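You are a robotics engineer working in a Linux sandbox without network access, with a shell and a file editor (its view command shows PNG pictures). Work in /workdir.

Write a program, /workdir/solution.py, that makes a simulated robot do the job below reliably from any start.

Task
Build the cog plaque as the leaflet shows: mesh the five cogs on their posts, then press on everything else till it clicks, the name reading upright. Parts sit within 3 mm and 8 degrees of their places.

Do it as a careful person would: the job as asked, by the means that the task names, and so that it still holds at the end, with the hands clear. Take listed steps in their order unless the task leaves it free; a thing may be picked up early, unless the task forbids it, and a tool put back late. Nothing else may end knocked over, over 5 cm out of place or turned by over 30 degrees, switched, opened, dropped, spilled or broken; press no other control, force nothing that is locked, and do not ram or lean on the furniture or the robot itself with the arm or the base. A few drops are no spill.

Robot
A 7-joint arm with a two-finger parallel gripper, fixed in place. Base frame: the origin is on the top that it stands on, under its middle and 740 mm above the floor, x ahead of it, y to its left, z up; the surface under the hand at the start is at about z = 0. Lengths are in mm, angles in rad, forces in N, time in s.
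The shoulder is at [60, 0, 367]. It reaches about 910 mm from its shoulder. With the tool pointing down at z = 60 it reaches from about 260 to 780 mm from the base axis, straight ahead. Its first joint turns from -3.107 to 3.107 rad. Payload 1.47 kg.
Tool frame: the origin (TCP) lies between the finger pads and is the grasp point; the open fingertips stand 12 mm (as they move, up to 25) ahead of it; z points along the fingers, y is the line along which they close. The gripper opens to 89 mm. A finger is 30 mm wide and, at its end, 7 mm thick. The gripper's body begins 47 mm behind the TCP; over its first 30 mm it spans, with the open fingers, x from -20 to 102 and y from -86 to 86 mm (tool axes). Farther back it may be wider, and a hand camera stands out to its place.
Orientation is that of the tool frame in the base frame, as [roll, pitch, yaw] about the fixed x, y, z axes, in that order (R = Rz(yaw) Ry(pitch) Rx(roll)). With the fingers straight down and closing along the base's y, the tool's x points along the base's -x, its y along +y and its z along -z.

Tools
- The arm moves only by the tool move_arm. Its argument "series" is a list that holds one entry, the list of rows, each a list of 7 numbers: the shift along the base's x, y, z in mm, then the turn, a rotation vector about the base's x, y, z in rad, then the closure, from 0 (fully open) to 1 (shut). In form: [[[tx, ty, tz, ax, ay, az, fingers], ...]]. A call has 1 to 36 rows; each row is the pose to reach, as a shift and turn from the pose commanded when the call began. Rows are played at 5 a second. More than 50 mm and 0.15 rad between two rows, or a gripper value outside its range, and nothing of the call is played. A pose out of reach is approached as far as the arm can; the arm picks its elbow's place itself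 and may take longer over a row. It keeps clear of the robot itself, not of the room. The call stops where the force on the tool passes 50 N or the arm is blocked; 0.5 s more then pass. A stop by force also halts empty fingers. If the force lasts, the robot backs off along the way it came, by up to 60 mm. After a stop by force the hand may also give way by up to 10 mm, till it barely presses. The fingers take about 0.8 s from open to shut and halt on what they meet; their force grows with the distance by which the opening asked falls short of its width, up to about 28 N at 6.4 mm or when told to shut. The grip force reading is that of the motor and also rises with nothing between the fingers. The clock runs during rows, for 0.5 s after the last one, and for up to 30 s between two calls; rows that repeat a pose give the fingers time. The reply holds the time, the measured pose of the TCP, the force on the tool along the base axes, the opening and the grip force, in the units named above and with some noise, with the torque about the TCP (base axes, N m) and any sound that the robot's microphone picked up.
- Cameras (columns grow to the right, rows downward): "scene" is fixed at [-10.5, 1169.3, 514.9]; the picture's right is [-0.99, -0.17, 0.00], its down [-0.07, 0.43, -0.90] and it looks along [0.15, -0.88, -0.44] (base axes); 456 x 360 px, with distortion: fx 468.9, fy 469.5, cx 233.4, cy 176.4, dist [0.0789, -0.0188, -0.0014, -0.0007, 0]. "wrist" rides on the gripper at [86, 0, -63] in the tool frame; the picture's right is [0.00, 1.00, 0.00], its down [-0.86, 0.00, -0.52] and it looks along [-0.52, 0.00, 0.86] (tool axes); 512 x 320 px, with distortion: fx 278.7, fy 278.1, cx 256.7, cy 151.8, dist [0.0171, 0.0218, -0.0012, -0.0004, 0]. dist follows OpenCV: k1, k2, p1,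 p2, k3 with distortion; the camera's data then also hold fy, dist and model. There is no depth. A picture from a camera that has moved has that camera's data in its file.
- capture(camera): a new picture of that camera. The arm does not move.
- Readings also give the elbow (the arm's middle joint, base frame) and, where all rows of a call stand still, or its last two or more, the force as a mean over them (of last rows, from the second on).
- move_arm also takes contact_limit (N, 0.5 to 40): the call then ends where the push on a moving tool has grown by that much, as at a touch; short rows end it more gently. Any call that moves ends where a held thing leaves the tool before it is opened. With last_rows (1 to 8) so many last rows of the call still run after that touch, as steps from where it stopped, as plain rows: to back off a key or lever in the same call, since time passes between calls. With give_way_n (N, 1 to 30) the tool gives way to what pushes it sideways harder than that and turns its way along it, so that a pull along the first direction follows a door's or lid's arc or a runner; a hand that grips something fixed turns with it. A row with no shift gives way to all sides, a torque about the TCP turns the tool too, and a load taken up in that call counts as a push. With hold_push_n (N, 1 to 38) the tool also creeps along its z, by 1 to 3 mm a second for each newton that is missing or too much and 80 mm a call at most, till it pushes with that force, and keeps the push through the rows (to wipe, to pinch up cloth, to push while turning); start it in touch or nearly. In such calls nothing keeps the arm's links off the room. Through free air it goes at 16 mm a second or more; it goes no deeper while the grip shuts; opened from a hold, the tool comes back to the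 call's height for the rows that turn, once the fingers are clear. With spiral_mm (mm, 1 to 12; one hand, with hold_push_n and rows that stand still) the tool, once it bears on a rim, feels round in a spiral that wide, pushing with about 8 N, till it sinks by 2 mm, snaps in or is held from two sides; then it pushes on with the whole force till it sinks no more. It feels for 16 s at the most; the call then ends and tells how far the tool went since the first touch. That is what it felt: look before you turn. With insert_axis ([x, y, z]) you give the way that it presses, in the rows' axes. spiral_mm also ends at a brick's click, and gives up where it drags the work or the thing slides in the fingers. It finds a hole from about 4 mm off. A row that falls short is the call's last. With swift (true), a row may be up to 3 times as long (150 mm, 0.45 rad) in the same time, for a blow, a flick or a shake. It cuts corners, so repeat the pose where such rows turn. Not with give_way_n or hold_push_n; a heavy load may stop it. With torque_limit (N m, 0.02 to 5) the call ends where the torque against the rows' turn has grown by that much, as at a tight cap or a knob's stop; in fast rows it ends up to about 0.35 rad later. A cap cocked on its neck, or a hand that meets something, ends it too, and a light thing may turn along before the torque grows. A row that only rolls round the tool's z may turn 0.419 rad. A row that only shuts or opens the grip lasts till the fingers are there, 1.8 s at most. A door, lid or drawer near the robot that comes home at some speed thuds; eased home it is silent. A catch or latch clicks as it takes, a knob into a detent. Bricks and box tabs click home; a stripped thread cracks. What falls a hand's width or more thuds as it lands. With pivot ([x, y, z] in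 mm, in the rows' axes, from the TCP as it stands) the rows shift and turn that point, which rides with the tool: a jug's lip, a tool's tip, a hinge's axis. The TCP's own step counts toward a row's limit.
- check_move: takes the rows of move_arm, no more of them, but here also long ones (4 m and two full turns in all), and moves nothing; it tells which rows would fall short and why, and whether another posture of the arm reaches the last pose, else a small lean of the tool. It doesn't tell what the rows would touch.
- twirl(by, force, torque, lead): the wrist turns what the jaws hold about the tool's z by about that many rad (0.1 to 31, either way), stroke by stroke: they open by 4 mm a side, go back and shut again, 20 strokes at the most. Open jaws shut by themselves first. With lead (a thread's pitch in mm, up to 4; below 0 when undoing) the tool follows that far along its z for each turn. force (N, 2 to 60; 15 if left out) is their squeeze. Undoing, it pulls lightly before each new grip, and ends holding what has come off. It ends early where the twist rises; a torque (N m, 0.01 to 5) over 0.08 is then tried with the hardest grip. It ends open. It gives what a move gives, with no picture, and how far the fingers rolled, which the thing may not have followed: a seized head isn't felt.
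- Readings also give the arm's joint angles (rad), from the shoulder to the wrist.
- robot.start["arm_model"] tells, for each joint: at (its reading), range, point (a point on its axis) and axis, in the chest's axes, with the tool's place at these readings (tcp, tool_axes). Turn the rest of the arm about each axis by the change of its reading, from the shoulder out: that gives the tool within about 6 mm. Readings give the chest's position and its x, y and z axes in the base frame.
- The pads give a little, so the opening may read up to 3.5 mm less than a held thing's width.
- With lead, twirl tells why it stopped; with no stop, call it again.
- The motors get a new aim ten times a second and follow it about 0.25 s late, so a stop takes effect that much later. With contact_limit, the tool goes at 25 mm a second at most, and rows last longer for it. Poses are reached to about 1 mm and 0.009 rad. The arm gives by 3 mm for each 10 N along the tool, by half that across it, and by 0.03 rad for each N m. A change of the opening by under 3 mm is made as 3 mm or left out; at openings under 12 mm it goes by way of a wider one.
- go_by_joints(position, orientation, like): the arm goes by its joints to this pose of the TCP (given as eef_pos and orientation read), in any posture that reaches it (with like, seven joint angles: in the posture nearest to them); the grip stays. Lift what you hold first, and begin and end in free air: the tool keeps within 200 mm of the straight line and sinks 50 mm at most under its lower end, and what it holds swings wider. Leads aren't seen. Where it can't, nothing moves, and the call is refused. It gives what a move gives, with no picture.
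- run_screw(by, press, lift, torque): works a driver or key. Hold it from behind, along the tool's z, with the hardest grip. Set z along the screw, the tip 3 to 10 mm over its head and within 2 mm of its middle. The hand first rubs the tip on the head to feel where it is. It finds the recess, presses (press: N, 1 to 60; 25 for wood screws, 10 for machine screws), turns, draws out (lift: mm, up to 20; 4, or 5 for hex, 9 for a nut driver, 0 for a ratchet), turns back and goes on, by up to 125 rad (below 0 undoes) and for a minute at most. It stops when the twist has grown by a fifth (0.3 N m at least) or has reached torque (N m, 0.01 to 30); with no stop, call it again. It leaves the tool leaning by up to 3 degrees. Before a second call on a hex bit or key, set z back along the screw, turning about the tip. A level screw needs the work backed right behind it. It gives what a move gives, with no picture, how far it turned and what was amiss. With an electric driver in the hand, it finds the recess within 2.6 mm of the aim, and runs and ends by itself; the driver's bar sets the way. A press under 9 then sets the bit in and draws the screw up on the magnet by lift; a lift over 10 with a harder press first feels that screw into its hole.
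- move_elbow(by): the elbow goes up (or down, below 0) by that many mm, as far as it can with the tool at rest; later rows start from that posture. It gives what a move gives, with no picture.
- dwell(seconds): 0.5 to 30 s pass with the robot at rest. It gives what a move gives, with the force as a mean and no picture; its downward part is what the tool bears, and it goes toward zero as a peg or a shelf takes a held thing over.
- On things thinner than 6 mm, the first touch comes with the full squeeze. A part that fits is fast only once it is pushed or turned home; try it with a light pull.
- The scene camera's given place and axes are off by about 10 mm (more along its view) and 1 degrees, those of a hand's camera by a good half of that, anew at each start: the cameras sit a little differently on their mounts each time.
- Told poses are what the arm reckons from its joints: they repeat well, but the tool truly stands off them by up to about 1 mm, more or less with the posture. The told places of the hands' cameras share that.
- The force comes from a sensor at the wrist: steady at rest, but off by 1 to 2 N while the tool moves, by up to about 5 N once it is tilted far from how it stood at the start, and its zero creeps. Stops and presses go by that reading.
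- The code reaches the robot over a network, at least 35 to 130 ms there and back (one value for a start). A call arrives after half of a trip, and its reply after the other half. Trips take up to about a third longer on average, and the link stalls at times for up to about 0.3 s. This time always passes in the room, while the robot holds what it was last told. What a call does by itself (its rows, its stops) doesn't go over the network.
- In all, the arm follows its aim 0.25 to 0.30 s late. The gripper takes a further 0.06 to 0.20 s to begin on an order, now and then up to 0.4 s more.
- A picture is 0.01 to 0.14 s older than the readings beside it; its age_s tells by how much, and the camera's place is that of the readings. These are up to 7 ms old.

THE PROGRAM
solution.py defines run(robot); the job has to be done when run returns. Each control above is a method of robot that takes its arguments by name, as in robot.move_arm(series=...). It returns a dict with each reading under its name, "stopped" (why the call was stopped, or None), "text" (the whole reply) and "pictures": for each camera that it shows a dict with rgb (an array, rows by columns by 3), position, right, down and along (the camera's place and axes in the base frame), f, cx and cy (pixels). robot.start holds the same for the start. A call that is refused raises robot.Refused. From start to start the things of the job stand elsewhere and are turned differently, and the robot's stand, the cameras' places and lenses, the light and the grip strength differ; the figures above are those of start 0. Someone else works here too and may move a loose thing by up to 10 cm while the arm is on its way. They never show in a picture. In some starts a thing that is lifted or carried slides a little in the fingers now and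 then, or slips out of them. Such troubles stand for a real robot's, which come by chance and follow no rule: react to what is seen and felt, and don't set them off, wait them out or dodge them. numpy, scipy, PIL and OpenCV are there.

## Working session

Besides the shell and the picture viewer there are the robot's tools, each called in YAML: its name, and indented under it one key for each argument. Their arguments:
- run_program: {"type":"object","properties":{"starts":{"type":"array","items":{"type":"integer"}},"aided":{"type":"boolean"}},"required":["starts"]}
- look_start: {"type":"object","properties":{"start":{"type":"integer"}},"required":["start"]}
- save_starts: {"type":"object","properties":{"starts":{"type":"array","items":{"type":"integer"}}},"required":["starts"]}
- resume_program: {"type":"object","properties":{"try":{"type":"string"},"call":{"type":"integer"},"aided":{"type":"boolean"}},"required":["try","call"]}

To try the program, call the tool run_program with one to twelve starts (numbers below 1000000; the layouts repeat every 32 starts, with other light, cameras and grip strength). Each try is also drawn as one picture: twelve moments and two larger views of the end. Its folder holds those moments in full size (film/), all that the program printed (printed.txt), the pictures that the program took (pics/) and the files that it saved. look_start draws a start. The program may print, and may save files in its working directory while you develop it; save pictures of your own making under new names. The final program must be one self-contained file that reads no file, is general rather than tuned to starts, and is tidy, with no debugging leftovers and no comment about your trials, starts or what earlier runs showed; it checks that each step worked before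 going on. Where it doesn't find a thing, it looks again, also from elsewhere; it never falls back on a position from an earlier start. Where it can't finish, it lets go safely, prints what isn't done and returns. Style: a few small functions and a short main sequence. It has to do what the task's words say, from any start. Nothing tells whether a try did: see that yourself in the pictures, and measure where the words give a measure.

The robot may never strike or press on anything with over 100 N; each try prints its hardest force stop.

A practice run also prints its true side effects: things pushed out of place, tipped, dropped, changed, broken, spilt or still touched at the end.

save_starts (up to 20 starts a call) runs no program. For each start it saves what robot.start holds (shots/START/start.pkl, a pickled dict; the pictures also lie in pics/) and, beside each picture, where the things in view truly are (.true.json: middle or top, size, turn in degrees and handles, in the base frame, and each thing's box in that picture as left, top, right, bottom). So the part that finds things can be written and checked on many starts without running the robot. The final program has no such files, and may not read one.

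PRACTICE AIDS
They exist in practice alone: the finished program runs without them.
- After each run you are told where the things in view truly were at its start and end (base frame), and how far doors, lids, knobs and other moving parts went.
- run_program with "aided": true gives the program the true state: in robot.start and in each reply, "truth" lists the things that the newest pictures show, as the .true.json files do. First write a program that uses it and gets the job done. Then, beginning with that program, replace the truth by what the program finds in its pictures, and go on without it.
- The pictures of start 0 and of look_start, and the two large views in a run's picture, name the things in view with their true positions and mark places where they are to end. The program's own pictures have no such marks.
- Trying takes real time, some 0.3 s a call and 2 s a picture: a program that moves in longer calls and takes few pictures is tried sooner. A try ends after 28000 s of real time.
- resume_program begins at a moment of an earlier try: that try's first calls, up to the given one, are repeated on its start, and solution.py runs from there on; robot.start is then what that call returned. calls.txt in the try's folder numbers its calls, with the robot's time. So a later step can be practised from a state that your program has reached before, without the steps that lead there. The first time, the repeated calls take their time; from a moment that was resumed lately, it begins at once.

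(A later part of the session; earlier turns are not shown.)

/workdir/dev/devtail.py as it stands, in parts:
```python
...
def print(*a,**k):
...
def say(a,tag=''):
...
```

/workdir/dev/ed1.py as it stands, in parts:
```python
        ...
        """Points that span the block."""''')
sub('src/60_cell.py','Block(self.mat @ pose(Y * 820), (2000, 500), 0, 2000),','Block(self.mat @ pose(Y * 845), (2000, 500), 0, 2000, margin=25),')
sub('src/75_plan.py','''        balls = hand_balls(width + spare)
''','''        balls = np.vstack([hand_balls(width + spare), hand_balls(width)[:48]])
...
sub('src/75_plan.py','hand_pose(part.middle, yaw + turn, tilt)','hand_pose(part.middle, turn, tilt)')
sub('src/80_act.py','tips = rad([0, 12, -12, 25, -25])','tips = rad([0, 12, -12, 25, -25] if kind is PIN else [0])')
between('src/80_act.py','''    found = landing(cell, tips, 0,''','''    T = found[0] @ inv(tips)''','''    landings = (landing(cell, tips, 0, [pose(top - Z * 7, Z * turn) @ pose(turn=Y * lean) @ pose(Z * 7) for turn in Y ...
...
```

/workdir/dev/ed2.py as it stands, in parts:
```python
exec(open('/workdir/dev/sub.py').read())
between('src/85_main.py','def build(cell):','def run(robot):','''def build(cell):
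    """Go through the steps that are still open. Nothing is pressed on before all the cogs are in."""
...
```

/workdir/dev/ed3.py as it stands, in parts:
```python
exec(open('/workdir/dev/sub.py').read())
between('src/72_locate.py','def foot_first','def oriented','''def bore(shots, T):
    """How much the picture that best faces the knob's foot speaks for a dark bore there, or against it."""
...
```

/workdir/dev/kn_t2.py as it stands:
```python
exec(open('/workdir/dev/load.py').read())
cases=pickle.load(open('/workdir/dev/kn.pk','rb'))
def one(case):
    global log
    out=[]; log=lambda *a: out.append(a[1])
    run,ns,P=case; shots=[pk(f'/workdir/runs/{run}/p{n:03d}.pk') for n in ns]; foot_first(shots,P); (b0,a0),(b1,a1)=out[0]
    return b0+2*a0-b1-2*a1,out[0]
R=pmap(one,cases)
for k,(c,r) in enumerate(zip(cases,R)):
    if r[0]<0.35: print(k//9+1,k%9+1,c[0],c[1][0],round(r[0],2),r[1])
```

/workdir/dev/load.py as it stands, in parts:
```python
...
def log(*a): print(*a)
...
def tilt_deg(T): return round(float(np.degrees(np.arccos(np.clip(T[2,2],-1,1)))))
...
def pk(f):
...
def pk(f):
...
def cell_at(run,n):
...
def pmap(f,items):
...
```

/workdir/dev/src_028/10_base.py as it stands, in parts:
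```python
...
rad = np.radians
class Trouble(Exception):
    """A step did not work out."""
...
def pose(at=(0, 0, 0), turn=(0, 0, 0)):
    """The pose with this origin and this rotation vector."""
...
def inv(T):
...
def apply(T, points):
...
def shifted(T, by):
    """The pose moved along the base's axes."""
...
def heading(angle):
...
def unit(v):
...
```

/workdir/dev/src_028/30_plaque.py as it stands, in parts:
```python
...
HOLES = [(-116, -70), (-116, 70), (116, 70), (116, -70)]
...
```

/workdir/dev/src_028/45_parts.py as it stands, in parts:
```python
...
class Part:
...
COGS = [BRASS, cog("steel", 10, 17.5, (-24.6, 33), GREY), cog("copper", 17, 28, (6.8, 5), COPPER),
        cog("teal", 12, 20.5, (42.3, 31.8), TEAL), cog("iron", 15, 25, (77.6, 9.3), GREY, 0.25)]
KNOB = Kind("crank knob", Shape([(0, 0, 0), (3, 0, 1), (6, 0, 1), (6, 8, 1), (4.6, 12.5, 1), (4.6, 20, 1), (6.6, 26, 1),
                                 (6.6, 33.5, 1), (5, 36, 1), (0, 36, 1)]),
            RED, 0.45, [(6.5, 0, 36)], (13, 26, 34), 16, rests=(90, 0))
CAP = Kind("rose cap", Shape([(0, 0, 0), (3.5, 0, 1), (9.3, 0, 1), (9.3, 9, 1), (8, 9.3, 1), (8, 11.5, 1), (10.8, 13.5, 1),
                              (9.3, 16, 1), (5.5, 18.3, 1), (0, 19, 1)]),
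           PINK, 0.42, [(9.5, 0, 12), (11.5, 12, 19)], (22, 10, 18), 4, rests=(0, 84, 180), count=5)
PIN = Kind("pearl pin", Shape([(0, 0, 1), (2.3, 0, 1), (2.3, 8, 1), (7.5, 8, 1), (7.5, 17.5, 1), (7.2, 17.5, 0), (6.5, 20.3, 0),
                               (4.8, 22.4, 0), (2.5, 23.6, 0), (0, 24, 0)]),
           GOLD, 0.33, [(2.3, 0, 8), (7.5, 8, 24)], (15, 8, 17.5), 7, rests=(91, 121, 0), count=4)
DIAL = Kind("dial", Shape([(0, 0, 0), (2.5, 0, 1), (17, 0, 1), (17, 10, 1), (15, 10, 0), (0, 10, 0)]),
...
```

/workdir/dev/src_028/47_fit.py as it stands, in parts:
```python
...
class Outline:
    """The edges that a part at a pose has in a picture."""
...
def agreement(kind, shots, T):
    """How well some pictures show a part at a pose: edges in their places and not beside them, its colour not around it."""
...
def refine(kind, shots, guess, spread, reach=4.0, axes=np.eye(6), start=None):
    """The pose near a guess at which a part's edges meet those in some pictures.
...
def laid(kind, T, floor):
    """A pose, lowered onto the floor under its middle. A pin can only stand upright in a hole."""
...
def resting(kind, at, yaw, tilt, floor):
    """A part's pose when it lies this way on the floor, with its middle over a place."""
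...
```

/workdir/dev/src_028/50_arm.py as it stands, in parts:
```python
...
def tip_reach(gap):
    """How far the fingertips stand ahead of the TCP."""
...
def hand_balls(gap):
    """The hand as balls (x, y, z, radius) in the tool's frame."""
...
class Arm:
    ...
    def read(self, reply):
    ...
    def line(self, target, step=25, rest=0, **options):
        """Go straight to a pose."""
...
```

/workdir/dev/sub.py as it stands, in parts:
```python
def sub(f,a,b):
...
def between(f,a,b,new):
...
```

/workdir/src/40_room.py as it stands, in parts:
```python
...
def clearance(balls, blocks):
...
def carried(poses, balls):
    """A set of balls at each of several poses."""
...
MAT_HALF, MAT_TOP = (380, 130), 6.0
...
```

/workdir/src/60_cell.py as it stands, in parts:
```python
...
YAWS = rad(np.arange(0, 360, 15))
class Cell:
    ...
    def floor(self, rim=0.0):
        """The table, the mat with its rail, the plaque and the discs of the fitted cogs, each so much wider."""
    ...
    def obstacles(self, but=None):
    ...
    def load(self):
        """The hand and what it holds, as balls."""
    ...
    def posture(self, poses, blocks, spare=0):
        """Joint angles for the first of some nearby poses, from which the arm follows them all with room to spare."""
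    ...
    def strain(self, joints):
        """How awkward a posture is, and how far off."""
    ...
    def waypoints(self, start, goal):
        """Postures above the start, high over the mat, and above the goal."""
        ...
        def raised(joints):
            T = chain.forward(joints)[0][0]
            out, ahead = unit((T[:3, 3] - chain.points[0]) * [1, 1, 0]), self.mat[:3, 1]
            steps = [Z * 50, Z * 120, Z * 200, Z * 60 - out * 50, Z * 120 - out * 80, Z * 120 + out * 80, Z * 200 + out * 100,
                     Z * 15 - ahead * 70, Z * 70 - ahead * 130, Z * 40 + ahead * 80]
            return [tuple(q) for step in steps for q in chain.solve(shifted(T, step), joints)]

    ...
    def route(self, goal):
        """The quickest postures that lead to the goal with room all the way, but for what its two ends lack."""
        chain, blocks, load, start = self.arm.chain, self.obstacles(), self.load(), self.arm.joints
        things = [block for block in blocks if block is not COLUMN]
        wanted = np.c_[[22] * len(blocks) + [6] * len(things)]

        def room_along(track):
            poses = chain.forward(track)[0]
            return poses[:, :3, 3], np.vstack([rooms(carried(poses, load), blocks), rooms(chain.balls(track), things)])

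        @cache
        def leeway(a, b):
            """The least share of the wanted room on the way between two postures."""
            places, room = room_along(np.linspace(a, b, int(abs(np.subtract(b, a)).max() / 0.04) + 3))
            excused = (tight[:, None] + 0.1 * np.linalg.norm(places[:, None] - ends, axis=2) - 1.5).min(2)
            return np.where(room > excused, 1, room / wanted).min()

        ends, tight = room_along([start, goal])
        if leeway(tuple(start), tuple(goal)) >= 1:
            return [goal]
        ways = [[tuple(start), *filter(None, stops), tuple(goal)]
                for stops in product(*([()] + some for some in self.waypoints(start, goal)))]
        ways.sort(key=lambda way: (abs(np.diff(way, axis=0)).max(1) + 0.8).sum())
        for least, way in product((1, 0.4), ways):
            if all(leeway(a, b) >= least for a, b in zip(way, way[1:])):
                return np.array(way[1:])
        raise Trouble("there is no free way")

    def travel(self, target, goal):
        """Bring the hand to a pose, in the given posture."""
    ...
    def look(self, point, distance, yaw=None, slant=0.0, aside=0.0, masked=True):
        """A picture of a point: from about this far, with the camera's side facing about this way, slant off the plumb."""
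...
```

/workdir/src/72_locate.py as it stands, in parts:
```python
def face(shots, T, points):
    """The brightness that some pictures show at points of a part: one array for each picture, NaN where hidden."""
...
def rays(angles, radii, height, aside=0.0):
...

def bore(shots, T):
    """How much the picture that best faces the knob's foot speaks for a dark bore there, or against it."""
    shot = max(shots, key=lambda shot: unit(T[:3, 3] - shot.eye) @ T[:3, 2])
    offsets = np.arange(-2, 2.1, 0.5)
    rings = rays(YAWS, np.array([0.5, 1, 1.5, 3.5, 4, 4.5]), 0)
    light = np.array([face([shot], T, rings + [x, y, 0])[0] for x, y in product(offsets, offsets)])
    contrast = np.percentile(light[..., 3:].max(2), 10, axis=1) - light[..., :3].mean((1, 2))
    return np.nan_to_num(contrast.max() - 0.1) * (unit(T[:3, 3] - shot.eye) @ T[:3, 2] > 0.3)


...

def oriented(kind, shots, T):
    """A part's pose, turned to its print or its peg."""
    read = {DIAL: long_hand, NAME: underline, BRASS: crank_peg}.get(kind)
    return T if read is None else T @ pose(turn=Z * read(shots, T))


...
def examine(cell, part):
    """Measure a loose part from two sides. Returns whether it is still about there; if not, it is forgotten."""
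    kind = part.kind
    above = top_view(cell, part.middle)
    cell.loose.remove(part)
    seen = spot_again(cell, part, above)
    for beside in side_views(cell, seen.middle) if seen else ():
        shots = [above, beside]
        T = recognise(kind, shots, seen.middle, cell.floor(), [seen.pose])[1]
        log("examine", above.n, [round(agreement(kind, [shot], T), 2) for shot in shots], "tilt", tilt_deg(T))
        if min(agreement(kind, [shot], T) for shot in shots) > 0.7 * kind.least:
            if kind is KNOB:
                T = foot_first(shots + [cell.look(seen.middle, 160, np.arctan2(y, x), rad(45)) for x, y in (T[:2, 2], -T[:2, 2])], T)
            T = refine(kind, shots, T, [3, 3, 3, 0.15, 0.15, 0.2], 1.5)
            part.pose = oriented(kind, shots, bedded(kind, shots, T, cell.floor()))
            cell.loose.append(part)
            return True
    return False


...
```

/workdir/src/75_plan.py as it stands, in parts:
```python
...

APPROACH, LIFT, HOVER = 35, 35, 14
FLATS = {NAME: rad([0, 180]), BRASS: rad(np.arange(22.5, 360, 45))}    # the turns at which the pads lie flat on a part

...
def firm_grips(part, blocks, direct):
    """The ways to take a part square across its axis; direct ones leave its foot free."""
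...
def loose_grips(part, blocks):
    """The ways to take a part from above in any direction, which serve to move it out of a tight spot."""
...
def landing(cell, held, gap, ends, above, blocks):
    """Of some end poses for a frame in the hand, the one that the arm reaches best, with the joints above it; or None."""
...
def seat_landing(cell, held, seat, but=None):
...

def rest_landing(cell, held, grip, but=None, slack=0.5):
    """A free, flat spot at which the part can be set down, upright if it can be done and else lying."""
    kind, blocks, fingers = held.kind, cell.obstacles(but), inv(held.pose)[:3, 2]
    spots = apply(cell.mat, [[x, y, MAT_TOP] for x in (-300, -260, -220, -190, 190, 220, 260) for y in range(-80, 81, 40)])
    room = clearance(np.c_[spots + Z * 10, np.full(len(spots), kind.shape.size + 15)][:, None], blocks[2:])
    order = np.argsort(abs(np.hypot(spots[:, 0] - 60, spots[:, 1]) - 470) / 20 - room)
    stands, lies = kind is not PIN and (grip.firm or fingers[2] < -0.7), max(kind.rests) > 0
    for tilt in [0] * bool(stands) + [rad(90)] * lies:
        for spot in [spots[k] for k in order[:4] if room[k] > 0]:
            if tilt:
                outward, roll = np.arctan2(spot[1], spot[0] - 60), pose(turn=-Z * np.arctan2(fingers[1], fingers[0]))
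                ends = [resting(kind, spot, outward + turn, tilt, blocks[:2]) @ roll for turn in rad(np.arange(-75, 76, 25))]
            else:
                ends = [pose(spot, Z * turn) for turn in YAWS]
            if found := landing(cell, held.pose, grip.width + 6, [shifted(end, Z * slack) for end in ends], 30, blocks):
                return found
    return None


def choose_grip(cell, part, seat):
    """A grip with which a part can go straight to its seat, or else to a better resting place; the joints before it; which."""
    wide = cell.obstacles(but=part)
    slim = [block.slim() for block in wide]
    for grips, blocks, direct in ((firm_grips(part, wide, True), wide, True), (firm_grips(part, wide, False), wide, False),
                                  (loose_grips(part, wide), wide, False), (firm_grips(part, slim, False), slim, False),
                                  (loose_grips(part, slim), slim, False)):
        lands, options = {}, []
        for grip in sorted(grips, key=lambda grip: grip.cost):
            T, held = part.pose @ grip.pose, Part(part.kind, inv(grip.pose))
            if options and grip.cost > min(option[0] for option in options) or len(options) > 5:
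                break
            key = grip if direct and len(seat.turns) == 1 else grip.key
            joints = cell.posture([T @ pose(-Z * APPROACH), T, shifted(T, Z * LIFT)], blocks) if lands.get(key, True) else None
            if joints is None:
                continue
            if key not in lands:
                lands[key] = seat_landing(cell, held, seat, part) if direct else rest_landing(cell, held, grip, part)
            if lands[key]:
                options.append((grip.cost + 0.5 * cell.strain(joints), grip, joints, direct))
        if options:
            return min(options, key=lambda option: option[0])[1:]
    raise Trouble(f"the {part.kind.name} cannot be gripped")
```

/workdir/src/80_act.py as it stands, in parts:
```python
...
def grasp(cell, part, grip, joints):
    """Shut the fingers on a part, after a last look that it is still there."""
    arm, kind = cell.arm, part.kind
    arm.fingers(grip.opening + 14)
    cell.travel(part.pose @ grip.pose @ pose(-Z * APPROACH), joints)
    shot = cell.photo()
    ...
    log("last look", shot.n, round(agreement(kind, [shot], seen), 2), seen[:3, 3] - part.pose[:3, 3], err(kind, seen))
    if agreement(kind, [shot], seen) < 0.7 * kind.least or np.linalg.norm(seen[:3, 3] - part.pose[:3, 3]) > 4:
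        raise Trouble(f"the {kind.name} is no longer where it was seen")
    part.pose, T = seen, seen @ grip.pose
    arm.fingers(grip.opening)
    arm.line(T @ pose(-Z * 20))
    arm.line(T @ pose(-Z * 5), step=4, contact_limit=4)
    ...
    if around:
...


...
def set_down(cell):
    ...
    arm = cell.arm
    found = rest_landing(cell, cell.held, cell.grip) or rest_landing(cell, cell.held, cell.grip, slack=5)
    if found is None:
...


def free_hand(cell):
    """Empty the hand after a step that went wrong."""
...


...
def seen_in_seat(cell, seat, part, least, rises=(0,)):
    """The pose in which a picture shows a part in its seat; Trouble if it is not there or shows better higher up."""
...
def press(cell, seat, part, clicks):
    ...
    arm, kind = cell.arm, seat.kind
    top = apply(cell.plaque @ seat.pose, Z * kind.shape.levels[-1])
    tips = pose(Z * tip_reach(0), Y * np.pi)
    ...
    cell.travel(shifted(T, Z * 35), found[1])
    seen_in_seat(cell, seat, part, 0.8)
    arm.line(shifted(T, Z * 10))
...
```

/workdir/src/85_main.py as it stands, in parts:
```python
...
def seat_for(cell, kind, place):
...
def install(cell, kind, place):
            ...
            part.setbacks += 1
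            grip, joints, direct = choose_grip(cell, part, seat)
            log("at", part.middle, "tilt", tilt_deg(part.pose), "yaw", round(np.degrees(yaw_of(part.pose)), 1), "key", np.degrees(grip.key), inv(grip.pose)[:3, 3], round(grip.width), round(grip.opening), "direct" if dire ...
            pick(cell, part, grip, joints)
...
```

```bash
cd /workdir; cat > dev/cp_t2.py <<'E'
exec(open('/workdir/dev/load.py').read())
cases=[(CAP,)+c for c in pickle.load(open('/workdir/dev/cp.pk','rb'))]
def one(case):
    kind,run,ns,P,tilt=case; shots=[pk(f'/workdir/runs/{run}/p{n:03d}.pk') for n in ns]
    middle = pose(kind.shape.middle); ends = [P, P @ middle @ pose(turn=X * np.pi) @ inv(middle)]
    ends=[refine(kind,shots,T,[3,3,3,.15,.15,.2],2) for T in ends]
    ends.sort(key=lambda T:abs(tilt_deg(T)-tilt) if not 70<tilt<100 else 0); out=[]
    for T in ends:
        s=max(shots,key=lambda s:unit(T[:3,3]-s.eye)@T[:3,2]); sq=unit(T[:3,3]-s.eye)@T[:3,2]
        offsets=np.arange(-2,2.1,.5); rings=rays(YAWS,np.array([.5,1,1.5,5,6,7]),0)
        light=np.array([face([s],T,rings+[x,y,0])[0] for x,y in product(offsets,offsets)])
        con=np.percentile(light[...,3:].max(2),10,axis=1)-light[...,:3].mean((1,2)); tex=np.median(abs(np.diff(light[...,3:],axis=1)),axis=(1,2))
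        out.append((sq,agreement(kind,shots,T),np.nanmax(con),np.nanmin(tex),np.nanmax(con-5*tex),np.nanmax(con-10*tex)))
    return out
A=np.array(pmap(one,cases)); tl=np.array([c[4] for c in cases]); pc=lambda v:np.nanpercentile(v,[0,5,50,95,100])
for k,nm in ((2,'con'),(3,'tex'),(4,'c5'),(5,'c10')): print(nm,'rose',pc(A[tl<30,1,k]),'foot',pc(A[tl>100,0,k]))
for k in (4,5):
  for w in (1,2):
    S=np.nan_to_num(A[...,k]-.1)*(A[...,0]>.3)+w*A[...,1]; d=S[:,0]-S[:,1]; print(k,w,pc(d[tl<30]),pc(d[(tl>70)&(tl<100)]),pc(d[tl>100]))
E
python3 dev/cp_t2.py
```

```text
con rose [-0.04  0.11  0.23  0.4   0.49] foot [0.46 0.62 0.74 1.38 1.62]
tex rose [0.03 0.04 0.06 0.09 0.1 ] foot [0.   0.   0.01 0.02 0.02]
c5 rose [-0.55 -0.37 -0.15  0.03  0.19] foot [0.39 0.49 0.71 1.26 1.6 ]
c10 rose [-1.01 -0.8  -0.49 -0.26 -0.04] foot [0.34 0.38 0.64 1.15 1.57]
4 1 [0.09 0.24 0.45 0.66 0.85] [0.18 0.18 0.42 0.82 0.84] [0.25 0.26 0.55 1.07 1.47]
4 2 [0.1  0.38 0.63 0.9  1.05] [0.36 0.36 0.67 1.1  1.1 ] [0.1  0.11 0.48 0.99 1.43]
5 1 [0.32 0.53 0.79 1.1  1.33] [0.18 0.18 0.59 1.23 1.23] [0.14 0.15 0.51 0.97 1.44]
5 2 [0.39 0.67 0.98 1.32 1.56] [0.36 0.36 0.85 1.51 1.51] [-0.01  0.    0.45  0.89  1.41]
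```

```bash
cd /workdir; cat > dev/ed4.py <<'E'
exec(open('/workdir/dev/sub.py').read())
between('src/72_locate.py','def bore(','def oriented','''def bore(kind, shots, T):
    """How much the picture that best faces a part's foot speaks for a dark bore in a smooth rim there, or against it."""
    shot = max(shots, key=lambda shot: unit(T[:3, 3] - shot.eye) @ T[:3, 2])
    offsets = np.arange(-2, 2.1, 0.5)
    rings = rays(YAWS, np.r_[0.5, 1, 1.5, kind.slices[0][0] * np.array([0.54, 0.62, 0.7])], 0)
    middle, rim = np.split(np.array([face([shot], T, rings + [x, y, 0])[0] for x, y in product(offsets, offsets)]), 2, axis=2)
    contrast = np.percentile(rim.max(2), 10, axis=1) - middle.mean((1, 2))
    rough = np.median(abs(np.diff(rim, axis=1)), axis=(1, 2)) * (kind is CAP)
    return np.nan_to_num((contrast - 7 * rough).max() - 0.1) * (unit(T[:3, 3] - shot.eye) @ T[:3, 2] > 0.3)


def foot_first(kind, shots, T):
    """The pose of the knob or of a cap, turned end for end if its outline and its bore say so."""
    middle = pose(kind.shape.middle)
    ends = [refine(kind, shots, end, [3, 3, 3, 0.15, 0.15, 0.2], 2) for end in (T, T @ middle @ pose(turn=X * np.pi) @ inv(middle))]
    log("bore", [(round(float(bore(kind, shots, end)), 2), round(float(agreement(kind, shots, end)), 2)) for end in ends])
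    return max(ends, key=lambda end: bore(kind, shots, end) + 1.4 * agreement(kind, shots, end))


''')
sub('src/72_locate.py','''            if kind is KNOB:
                T = foot_first(shots + [cell.look(seen.middle, 160, np.arctan2(y, x), rad(45)) for x, y in (T[:2, 2], -T[:2, 2])], T)
''','''            if kind in (KNOB, CAP):
                ends = (T[:2, 2], -T[:2, 2]) if kind is KNOB else ()
                T = foot_first(kind, shots + [cell.look(seen.middle, 160, np.arctan2(y, x), rad(45)) for x, y in ends], T)
''')
sub('src/45_parts.py','rests=(91, 121, 0), count=4','rests=(91, 121, 0, 180), count=4')
# route
sub('src/60_cell.py','''            out, ahead = unit((T[:3, 3] - chain.points[0]) * [1, 1, 0]), self.mat[:3, 1]''','''            out, (right, ahead) = unit((T[:3, 3] - chain.points[0]) * [1, 1, 0]), self.mat[:3, :2].T''')
sub('src/60_cell.py','''Z * 70 - ahead * 130, Z * 40 + ahead * 80]''','''Z * 70 - ahead * 130, Z * 40 + ahead * 80, Z * 40 + right * 60, Z * 40 - right * 60]''')
between('src/60_cell.py','''        @cache
        def leeway''','''        raise Trouble("there is no free way")''','''        @cache
        def leeway(a, b):
            """The least share of the wanted room between two postures: beyond the very ends, and beyond what these lack."""
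            places, room = room_along(np.linspace(a, b, int(abs(np.subtract(b, a)).max() / 0.04) + 3))
            away = np.linalg.norm(places[:, None] - ends, axis=2)
            return [np.where(room > (tight[:, None] + gain * away - 1.5).min(2), 1, room / wanted).min() for gain in (0.1, 0)]

        ends, tight = room_along([start, goal])
        if leeway(tuple(start), tuple(goal))[0] >= 1:
            return [goal]
        ways = [[tuple(start), *filter(None, stops), tuple(goal)]
                for stops in product(*([()] + some for some in self.waypoints(start, goal)))]
        ways.sort(key=lambda way: (abs(np.diff(way, axis=0)).max(1) + 0.8).sum())
        for (measure, least), way in product(((0, 1), (0, 0.4), (1, 0.25)), ways):
            if all(leeway(a, b)[measure] >= least for a, b in zip(way, way[1:])):
                return np.array(way[1:])
''')
# planning
between('src/75_plan.py','def rest_landing','def choose_grip','''def touch_landing(cell, top, blocks, stroke=0 * Z):
    """A pose of the tool with the shut fingertips on a point and room for a stroke, with the joints above it; or None."""
    tips = pose(Z * tip_reach(0), Y * np.pi)
    for lean, aside in product(rad([0, 12, -12, 24, -24]), (0, 9, -9)):
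        ends = np.array([pose(top - Z * 7, Z * turn) @ pose(turn=Y * lean) @ pose([aside, 0, 7]) for turn in YAWS])
        room = clearance(carried([pose(stroke * share) @ ends @ inv(tips) for share in (0.3, 0.6, 1)], hand_balls(0)), blocks).min(0)
        if found := room.max() > 0 and landing(cell, tips, 0, ends[room > 0], 35, blocks):
            return found[0] @ inv(tips), found[1]
    return None


def rest_landing(cell, held, grip, drops, but=None):
    """A free, flat spot at which the part can be set down, upright if it can be done and else lying.

    drops tells from what heights it may be let go, where the fingers would meet the mat first.
    """
    kind, blocks, fingers = held.kind, cell.obstacles(but), inv(held.pose)[:3, 2]
    spots = apply(cell.mat, [[x, y, MAT_TOP] for x in (-300, -260, -220, -190, 190, 220, 260) for y in range(-80, 81, 40)])
    room = clearance(np.c_[spots + Z * 10, np.full(len(spots), kind.shape.size + 15)][:, None], blocks[2:])
    order = np.argsort(abs(np.hypot(spots[:, 0] - 60, spots[:, 1]) - 470) / 20 - room)
    stands, lies = kind is not PIN and (grip.firm or fingers[2] < -0.7), max(kind.rests) > 0
    for drop, tilt in product(drops, [0] * bool(stands) + [rad(90)] * lies):
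        for spot in [spots[k] for k in order[:4] if room[k] > 0]:
            if tilt:
                outward, roll = np.arctan2(spot[1], spot[0] - 60), pose(turn=-Z * np.arctan2(fingers[1], fingers[0]))
                ends = [resting(kind, spot, outward + turn, tilt, blocks[:2]) @ roll for turn in rad(np.arange(-75, 76, 25))]
            else:
                ends = [pose(spot, Z * turn) for turn in YAWS]
            if found := landing(cell, held.pose, grip.width + 6, [shifted(end, Z * drop) for end in ends], 30, blocks):
                return found
    return None


''')
between('src/75_plan.py','def choose_grip',None,'''def choose_grip(cell, part, seat):
    """A grip with which a part can go straight to its seat, or else to a better resting place; the joints before it; which.

    Slim margins and a short drop are a last resort. None if there is no grip even so.
    """
    wide = cell.obstacles(but=part)
    slim = [block.slim() for block in wide]
    for grips, blocks, drop in ((firm_grips(part, wide, True), wide, None),
                                (firm_grips(part, wide, False), wide, DROPS[0]), (loose_grips(part, wide), wide, DROPS[0]),
                                (firm_grips(part, slim, False), slim, DROPS[-1]), (loose_grips(part, slim), slim, DROPS[-1])):
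        lands, options, direct = {}, [], drop is None
        for grip in sorted(grips, key=lambda grip: grip.cost):
            T, held = part.pose @ grip.pose, Part(part.kind, inv(grip.pose))
            if options and grip.cost > min(option[0] for option in options) or len(options) > 5:
                break
            key = grip if direct and len(seat.turns) == 1 else grip.key
            joints = cell.posture([T @ pose(-Z * APPROACH), T, shifted(T, Z * LIFT)], blocks) if lands.get(key, True) else None
            if joints is None:
                continue
            if key not in lands:
                lands[key] = seat_landing(cell, held, seat, part) if direct else rest_landing(cell, held, grip, [drop], part)
            if lands[key]:
                options.append((grip.cost + 0.5 * cell.strain(joints), grip, joints, direct))
        if options:
            return min(options, key=lambda option: option[0])[1:]
    return None
''')
sub('src/75_plan.py','APPROACH, LIFT, HOVER = 35, 35, 14\n','APPROACH, LIFT, HOVER, DROPS = 35, 35, 14, (0.5, 5, 12)\n')
sub('src/80_act.py','found = rest_landing(cell, cell.held, cell.grip) or rest_landing(cell, cell.held, cell.grip, slack=5)','found = rest_landing(cell, cell.held, cell.grip, (*DROPS, 16))')
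between('src/80_act.py','''    top = apply(cell.plaque @ seat.pose''','''    seen_in_seat(cell, seat, part, 0.8)''','''    found = touch_landing(cell, apply(cell.plaque @ seat.pose, Z * kind.shape.levels[-1]), cell.obstacles(but=part))
    if found is None:
        raise Trouble(f"there is no room to press the {kind.name}")
    T, joints = found
    arm.fingers(0)
    cell.travel(shifted(T, Z * 35), joints)
''')
sub('src/80_act.py','''    if agreement(kind, [shot], seen) < 0.7 * kind.least or np.linalg.norm(seen[:3, 3] - part.pose[:3, 3]) > 4:
        raise Trouble(f"the {kind.name} is no longer where it was seen")
    part.pose, T = seen, seen @ grip.pose
''','''    if Outline(kind, shot, part.pose).share > 0.45:
        if agreement(kind, [shot], seen) < 0.7 * kind.least or np.linalg.norm(seen[:3, 3] - part.pose[:3, 3]) > 4:
            raise Trouble(f"the {kind.name} is no longer where it was seen")
        part.pose = seen
    T = part.pose @ grip.pose
''')
sub('src/80_act.py','''def free_hand(cell):''','''def drag(cell, part):
    """Draw a part that cannot be gripped towards more room, with the shut fingertips resting on it."""
    arm, blocks = cell.arm, [block.slim() for block in cell.obstacles(but=part)]
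    points = apply(part.pose, part.kind.shape.points)
    top = points[points[:, 2] > points[:, 2].max() - 0.5].mean(0)
    around = [block for block in blocks if block.pose[2, 3] + block.half[2] > points[:, 2].min() + 2]
    room = [sum(clearance(np.r_[part.middle + way * far, 0][None], around) for far in (8, 16, 28, 45)) for way in heading(YAWS)]
    for way in np.roll(heading(YAWS)[np.argsort(room)[::-1][:9]], -2 * (part.setbacks // 2), axis=0):
        if found := touch_landing(cell, top, blocks, way * 36):
            T, joints = found
            arm.fingers(0)
            cell.travel(shifted(T, Z * 35), joints)
            arm.line(shifted(T, Z * 8))
            arm.line(shifted(T, -Z * 4), step=2, contact_limit=3)
            say(arm, f"drag {way} touch {arm.pose[2, 3] - T[2, 3]:.1f}")
            arm.line(shifted(arm.pose, way * 36), step=3, hold_push_n=3, insert_axis=[0, 0, -1])
            say(arm, "dragged")
            arm.line(shifted(arm.pose, Z * 40), step=12)
            part.pose = shifted(part.pose, way * 18)
            return
    raise Trouble(f"the {part.kind.name} cannot be reached")


def free_hand(cell):''')
sub('src/85_main.py','''            grip, joints, direct = choose_grip(cell, part, seat)
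''','''            found = choose_grip(cell, part, seat)
            if found is None:
                drag(cell, part)
                continue
            grip, joints, direct = found
''')
E
python3 dev/ed4.py; cat > dev/h5.py <<'E'
exec(open('/workdir/dev/load.py').read())
def tilt_tool(T): return round(np.degrees(np.arccos(-T[2,2])))
class Stop(Exception): pass
def tryit(run,n,kind,place,fix=None):
    c,s=cell_at(run,n); part=[p for p in c.loose if p.kind is kind][-1]; t0=time.process_time()
    if fix: part.pose=fix(part.pose,c)
    c.fitted.pop((kind,place),None)
    f=choose_grip(c,part,seat_for(c,kind,place))
    if f:
        g,j,d=f; T=part.pose@g.pose; held=Part(kind,inv(g.pose)); end,_=rest_landing(c,held,g,DROPS,part)
        print(run,n,part.middle,tilt_deg(part.pose),'firm',g.firm,'direct',d,np.degrees(g.key),round(g.width,1),round(g.cost,1),'lean',tilt_tool(T),'end tilt',tilt_deg(end),'drop',round(end[2,3]-laid(kind,end,c.floor())[2,3],1),'lean',tilt_tool(end@g.pose),f'{time.process_time()-t0:.1f}s')
    else:
        def tr(T,j): print('   drag at',apply(inv(c.plaque),T[:3,3]),tilt_tool(T)); raise Stop
        c.arm.fingers=lambda g:None; c.travel=tr
        print(run,n,'no grip',apply(inv(c.plaque),part.middle),tilt_deg(part.pose),f'{time.process_time()-t0:.1f}s')
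        try: drag(c,part)
        except (Stop,Trouble) as e: print('  ',e,f'{time.process_time()-t0:.1f}s')
L=open('/workdir/runs/029_start61/log.txt').read().split('\n'); ex=[int(l.split()[1]) for i,l in enumerate(L) if l.startswith('examine') and 'cannot be' in L[i+2]]
print(ex[:4])
for n in ex[1:3]: tryit('029_start61',n,PIN,HOLES[3])
tryit('029_start88',89,CAP,COGS[4].post)
tryit('029_start88',136,PIN,HOLES[2])
tryit('029_start88',138,PIN,HOLES[2])
tryit('029_start88',76,CAP,COGS[4].post,lambda P,c:resting(CAP,P[:3,3],1,rad(123),c.floor()))
E
python3 dev/h5.py; sed -i 's/foot_first(shots,P)/foot_first(KNOB,shots,P)/;s/b0+2\*a0-b1-2\*a1/b0+1.4*a0-b1-1.4*a1/;s/<0.35/<0.25/' dev/kn_t2.py; python3 dev/kn_t2.py
```

```text
[107, 109, 111, 113]
029_start61 109 [275.06 180.78  29.55] 157 firm True direct False [157.05 -63.2 ] 15 0.2 lean 22 end tilt 90 drop 12.0 lean 67 61.8s
029_start61 111 [275.02 180.98  29.88] 158 firm True direct False [158.41 -63.59] 15 0.1 lean 21 end tilt 90 drop 12.0 lean 68 61.0s
029_start88 89 no grip [-233.67   15.82   -4.62] 180 63.7s
   drag at [-233.67   15.82   64.68] 0
    63.9s
029_start88 136 no grip [ 30.56 150.8  -11.3 ] 176 61.6s
   drag at [ 30.44 151.58  60.47] 0
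    61.9s
029_start88 138 [ 535.6 -167.1    7.7] 91 firm False direct False [ 45.   0. -11.] 21.3 1.7 lean 11 end tilt 90 drop 0.5 lean 7 16.5s
029_start88 76 [679.85 257.16  17.47] 123 firm True direct False [ 138.   -227.13] 22 -4.8 lean 15 end tilt 90 drop 0.5 lean 48 1.1s
2 4 025_start40 76 -1.02 [(-0.03, 0.7), (0.68, 0.92)]
3 7 025_start51 45 0.2 [(0.0, 0.71), (-0.07, 0.62)]
4 1 028_start39 45 -0.46 [(-0.0, 0.61), (0.52, 0.57)]
4 2 028_start39 52 -0.69 [(-0.15, 0.6), (0.55, 0.59)]
7 8 029_start64 74 -0.77 [(-0.03, 0.63), (0.52, 0.79)]
8 6 029_start84 115 -0.05 [(-0.01, 0.63), (0.0, 0.66)]
```

```bash
cd /workdir; wc -l src/*.py; cat src/75_plan.py
```

```text
   75 src/10_base.py
   64 src/20_camera.py
  148 src/30_plaque.py
  100 src/40_room.py
  138 src/45_parts.py
  170 src/47_fit.py
  162 src/50_arm.py
  160 src/60_cell.py
   79 src/70_find.py
  177 src/72_locate.py
  170 src/75_plan.py
  272 src/80_act.py
  127 src/85_main.py
 1842 total

# ---------------------------------------------------------------- planning grips and landings

APPROACH, LIFT, HOVER, DROPS = 35, 35, 14, (0.5, 5, 12)
FLATS = {NAME: rad([0, 180]), BRASS: rad(np.arange(22.5, 360, 45))}    # the turns at which the pads lie flat on a part


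@dataclass(eq=False)
class Seat:
    """Where a part belongs: its pose on the plaque, the turns it may have there, and how high above it first touches."""
    kind: Kind
    pose: np.ndarray
    turns: np.ndarray
    rise: float
    left: float = 0.0       # how far above its place the hand may leave it
    lean: float = 0.0       # how far it may lean as it goes in, to keep a level hand off the table


@dataclass(eq=False)
class Grip:
    pose: np.ndarray        # the tool's, in the part's frame
    width: float
    opening: float
    cost: float
    key: tuple              # the same for grips that differ only by a turn about the part's axis
    firm: bool = True       # whether the pads set the part square


def pad_places(kind, pitch, direct):
    """Poses of the tool on a part at one pitch, with how well the pads hold it, best first."""
    width, low, high = kind.band
    tip, turn = tip_reach(width), hand_pose(Z * (low + high) / 2, 0, pitch)
    places = np.array([turn @ pose([-across, 0, deep - tip]) for across in (0, -5, 5, -9, 9, -12, 12) for deep in np.arange(0, 13, 0.5)])
    line = carried(inv(places), lattice([0], [0], np.linspace(low, high, 8), 0))
    inside = np.minimum(tip - line[..., 2], 15 - abs(line[..., 0]))
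    lowest = carried(places, lattice([-15, 15], [0], [tip], 0))[..., 2].min(1)
    cost = -np.clip(inside, 0, 4).mean(1) + 0.02 * abs(line[..., 0].mean(1)) - 0.02 * inside.mean(1)
    good = (inside.max(1) > 2.2) & ((lowest >= kind.free) | (not direct and not kind.teeth))
    order = np.argsort(cost)
    return places[order[good[order]]], cost[order[good[order]]]


def roomy(part, poses, width, blocks):
    """Of some tool poses that differ only by a shift, the first that the open hand can enter: its number, the opening
    and a cost for lean, lack of room and earlier misses. None if there is none."""
    lean, roll = np.arccos(-np.clip(poses[0, 2, 2], -1, 1)), abs(poses[0, 2, 1])
    for spare in (12, 6) if lean < rad(52) and roll < 0.44 else ():
        balls = np.vstack([hand_balls(width + spare), hand_balls(width)[:48]])
        for k in np.flatnonzero(clearance(carried(poses, balls), blocks) > -0.2)[:1]:
            room = clearance(carried([poses[k] @ pose(-Z * back) for back in (3, 8, 20, 40)], balls), blocks)
            if room[1:].min() > 0:
                misses = sum(3 * np.exp(-np.linalg.norm(turn_of(miss @ inv(poses[k]))) / 0.3) for miss in part.misses)
                return k, width + spare, 1.5 * lean + 2 * roll + 0.1 * (12 - spare) - 0.4 * min(room[0], 3) + misses
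    return None


def firm_grips(part, blocks, direct):
    """The ways to take a part square across its axis; direct ones leave its foot free."""
    kind, down = part.kind, -part.pose[2, :3]
    tilt = np.arccos(np.clip(part.pose[2, 2], -1, 1))
    turns = FLATS.get(kind, np.arctan2(down[1], down[0]) + YAWS)
    pitches = rad([0, 15, -15, 30, -30, 45, 66, 74, 78, 84]) if direct else np.add.outer([tilt, -tilt], rad([0, 15, -15, 30]))
    blocks = blocks + kind.blocks(part.pose, 1)[:kind is BRASS]
    for pitch in pitches.ravel():
        places, costs = pad_places(kind, pitch, direct)
        for turn in (pose(turn=Z * angle) for angle in turns if len(places)):
            if found := roomy(part, part.pose @ turn @ places, kind.band[0], blocks):
                k, opening, cost = found
                yield Grip(turn @ places[k], kind.band[0], opening, cost + costs[k], (pitch, costs[k]))


def loose_grips(part, blocks):
    """The ways to take a part from above in any direction, which serve to move it out of a tight spot."""
    points = apply(part.pose, part.kind.shape.skin)
    offsets = np.array(sorted(product(np.arange(-12, 13, 2), (5.5, 4, 2.5)), key=lambda both: abs(both[0]) / 4 - both[1]))
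    for turn, tilt, roll in product(rad(np.arange(0, 360, 7.5)), rad([0, 18, -18, -30, 40]), rad([0, 11, -11])):
        T = hand_pose(part.middle, turn, tilt) @ pose(turn=X * roll)
        local = apply(inv(T), points)
        left, right = (local[side > side.max() - 0.7].mean(0) for side in (local[:, 1], -local[:, 1]))
        width, skew = np.ptp(local[:, 1]), np.arccos(unit(left - right)[1])
        poses = np.array([T @ pose((left + right) / 2 + [across, 0, deep - tip_reach(width)]) for across, deep in offsets])
        if found := skew < 0.6 and width < FULL_GAP - 12 and roomy(part, poses, width, blocks):
            k, opening, cost = found
            cost += 3 * skew + abs(offsets[k, 0]) / 8 - offsets[k, 1] / 2
            yield Grip(inv(part.pose) @ poses[k], width, opening, cost, (turn, tilt, roll), False)


def landing(cell, held, gap, ends, above, blocks):
    """Of some end poses for a frame in the hand, the one that the arm reaches best, with the joints above it; or None."""
    tools = np.array(ends) @ inv(held)
    ups = np.array([pose(Z * up) for up in np.linspace(0, above, 5)])[:, None]
    room = clearance(carried(ups @ tools, hand_balls(gap)), blocks).min(0)
    outward = np.arctan2(tools[:, 1, 3], tools[:, 0, 3] - 60)
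    cost = -np.minimum(room, 4) + 0.6 * abs(wrap(np.arctan2(tools[:, 1, 0] + tools[:, 1, 2], tools[:, 0, 0] + tools[:, 0, 2]) - outward))
    best = []
    for k in np.argsort(cost):
        joints = cell.posture([ups[-1, 0] @ tools[k], tools[k]], blocks) if room[k] > 0 else None
        if joints is not None:
            best.append((cost[k] + cell.strain(joints), ends[k], joints))
            if len(best) > 2:
                break
    return min(best, key=lambda option: option[0])[1:] if best else None


def seat_landing(cell, held, seat, but=None):
    fingers = inv(held.pose)[:3, 2]
    lean = pose(turn=unit(np.cross(Z, fingers)) * np.clip(np.arccos(-fingers[2]) - rad(67), 0, seat.lean))
    ends = [cell.plaque @ seat.pose @ pose(Z * seat.left, Z * turn) @ lean for turn in seat.turns]
    return landing(cell, held.pose, held.kind.band[0] + 6, ends, seat.rise - seat.left + HOVER, cell.obstacles(but))


def touch_landing(cell, top, blocks, stroke=0 * Z):
    """A pose of the tool with the shut fingertips on a point and room for a stroke, with the joints above it; or None."""
    tips = pose(Z * tip_reach(0), Y * np.pi)
    for lean, aside in product(rad([0, 12, -12, 24, -24]), (0, 9, -9)):
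        ends = np.array([pose(top - Z * 7, Z * turn) @ pose(turn=Y * lean) @ pose([aside, 0, 7]) for turn in YAWS])
        room = clearance(carried([pose(stroke * share) @ ends @ inv(tips) for share in (0.3, 0.6, 1)], hand_balls(0)), blocks).min(0)
        if found := room.max() > 0 and landing(cell, tips, 0, ends[room > 0], 35, blocks):
            return found[0] @ inv(tips), found[1]
    return None


def rest_landing(cell, held, grip, drops, but=None):
    """A free, flat spot at which the part can be set down, upright if it can be done and else lying.

    drops tells from what heights it may be let go, where the fingers would meet the mat first.
    """
    kind, blocks, fingers = held.kind, cell.obstacles(but), inv(held.pose)[:3, 2]
    spots = apply(cell.mat, [[x, y, MAT_TOP] for x in (-300, -260, -220, -190, 190, 220, 260) for y in range(-80, 81, 40)])
    room = clearance(np.c_[spots + Z * 10, np.full(len(spots), kind.shape.size + 15)][:, None], blocks[2:])
    order = np.argsort(abs(np.hypot(spots[:, 0] - 60, spots[:, 1]) - 470) / 20 - room)
    stands, lies = kind is not PIN and (grip.firm or fingers[2] < -0.7), max(kind.rests) > 0
    for drop, tilt in product(drops, [0] * bool(stands) + [rad(90)] * lies):
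        for spot in [spots[k] for k in order[:4] if room[k] > 0]:
            if tilt:
                outward, roll = np.arctan2(spot[1], spot[0] - 60), pose(turn=-Z * np.arctan2(fingers[1], fingers[0]))
                ends = [resting(kind, spot, outward + turn, tilt, blocks[:2]) @ roll for turn in rad(np.arange(-75, 76, 25))]
            else:
                ends = [pose(spot, Z * turn) for turn in YAWS]
            if found := landing(cell, held.pose, grip.width + 6, [shifted(end, Z * drop) for end in ends], 30, blocks):
                return found
    return None


def choose_grip(cell, part, seat):
    """A grip with which a part can go straight to its seat, or else to a better resting place; the joints before it; which.

    Slim margins and a short drop are a last resort. None if there is no grip even so.
    """
    wide = cell.obstacles(but=part)
    slim = [block.slim() for block in wide]
    for grips, blocks, drop in ((firm_grips(part, wide, True), wide, None),
                                (firm_grips(part, wide, False), wide, DROPS[0]), (loose_grips(part, wide), wide, DROPS[0]),
                                (firm_grips(part, slim, False), slim, DROPS[-1]), (loose_grips(part, slim), slim, DROPS[-1])):
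        lands, options, direct = {}, [], drop is None
        for grip in sorted(grips, key=lambda grip: grip.cost):
            T, held = part.pose @ grip.pose, Part(part.kind, inv(grip.pose))
            if options and grip.cost > min(option[0] for option in options) or len(options) > 5:
                break
            key = grip if direct and len(seat.turns) == 1 else grip.key
            joints = cell.posture([T @ pose(-Z * APPROACH), T, shifted(T, Z * LIFT)], blocks) if lands.get(key, True) else None
            if joints is None:
                continue
            if key not in lands:
                lands[key] = seat_landing(cell, held, seat, part) if direct else rest_landing(cell, held, grip, [drop], part)
            if lands[key]:
                options.append((grip.cost + 0.5 * cell.strain(joints), grip, joints, direct))
        if options:
            return min(options, key=lambda option: option[0])[1:]
    return None
```

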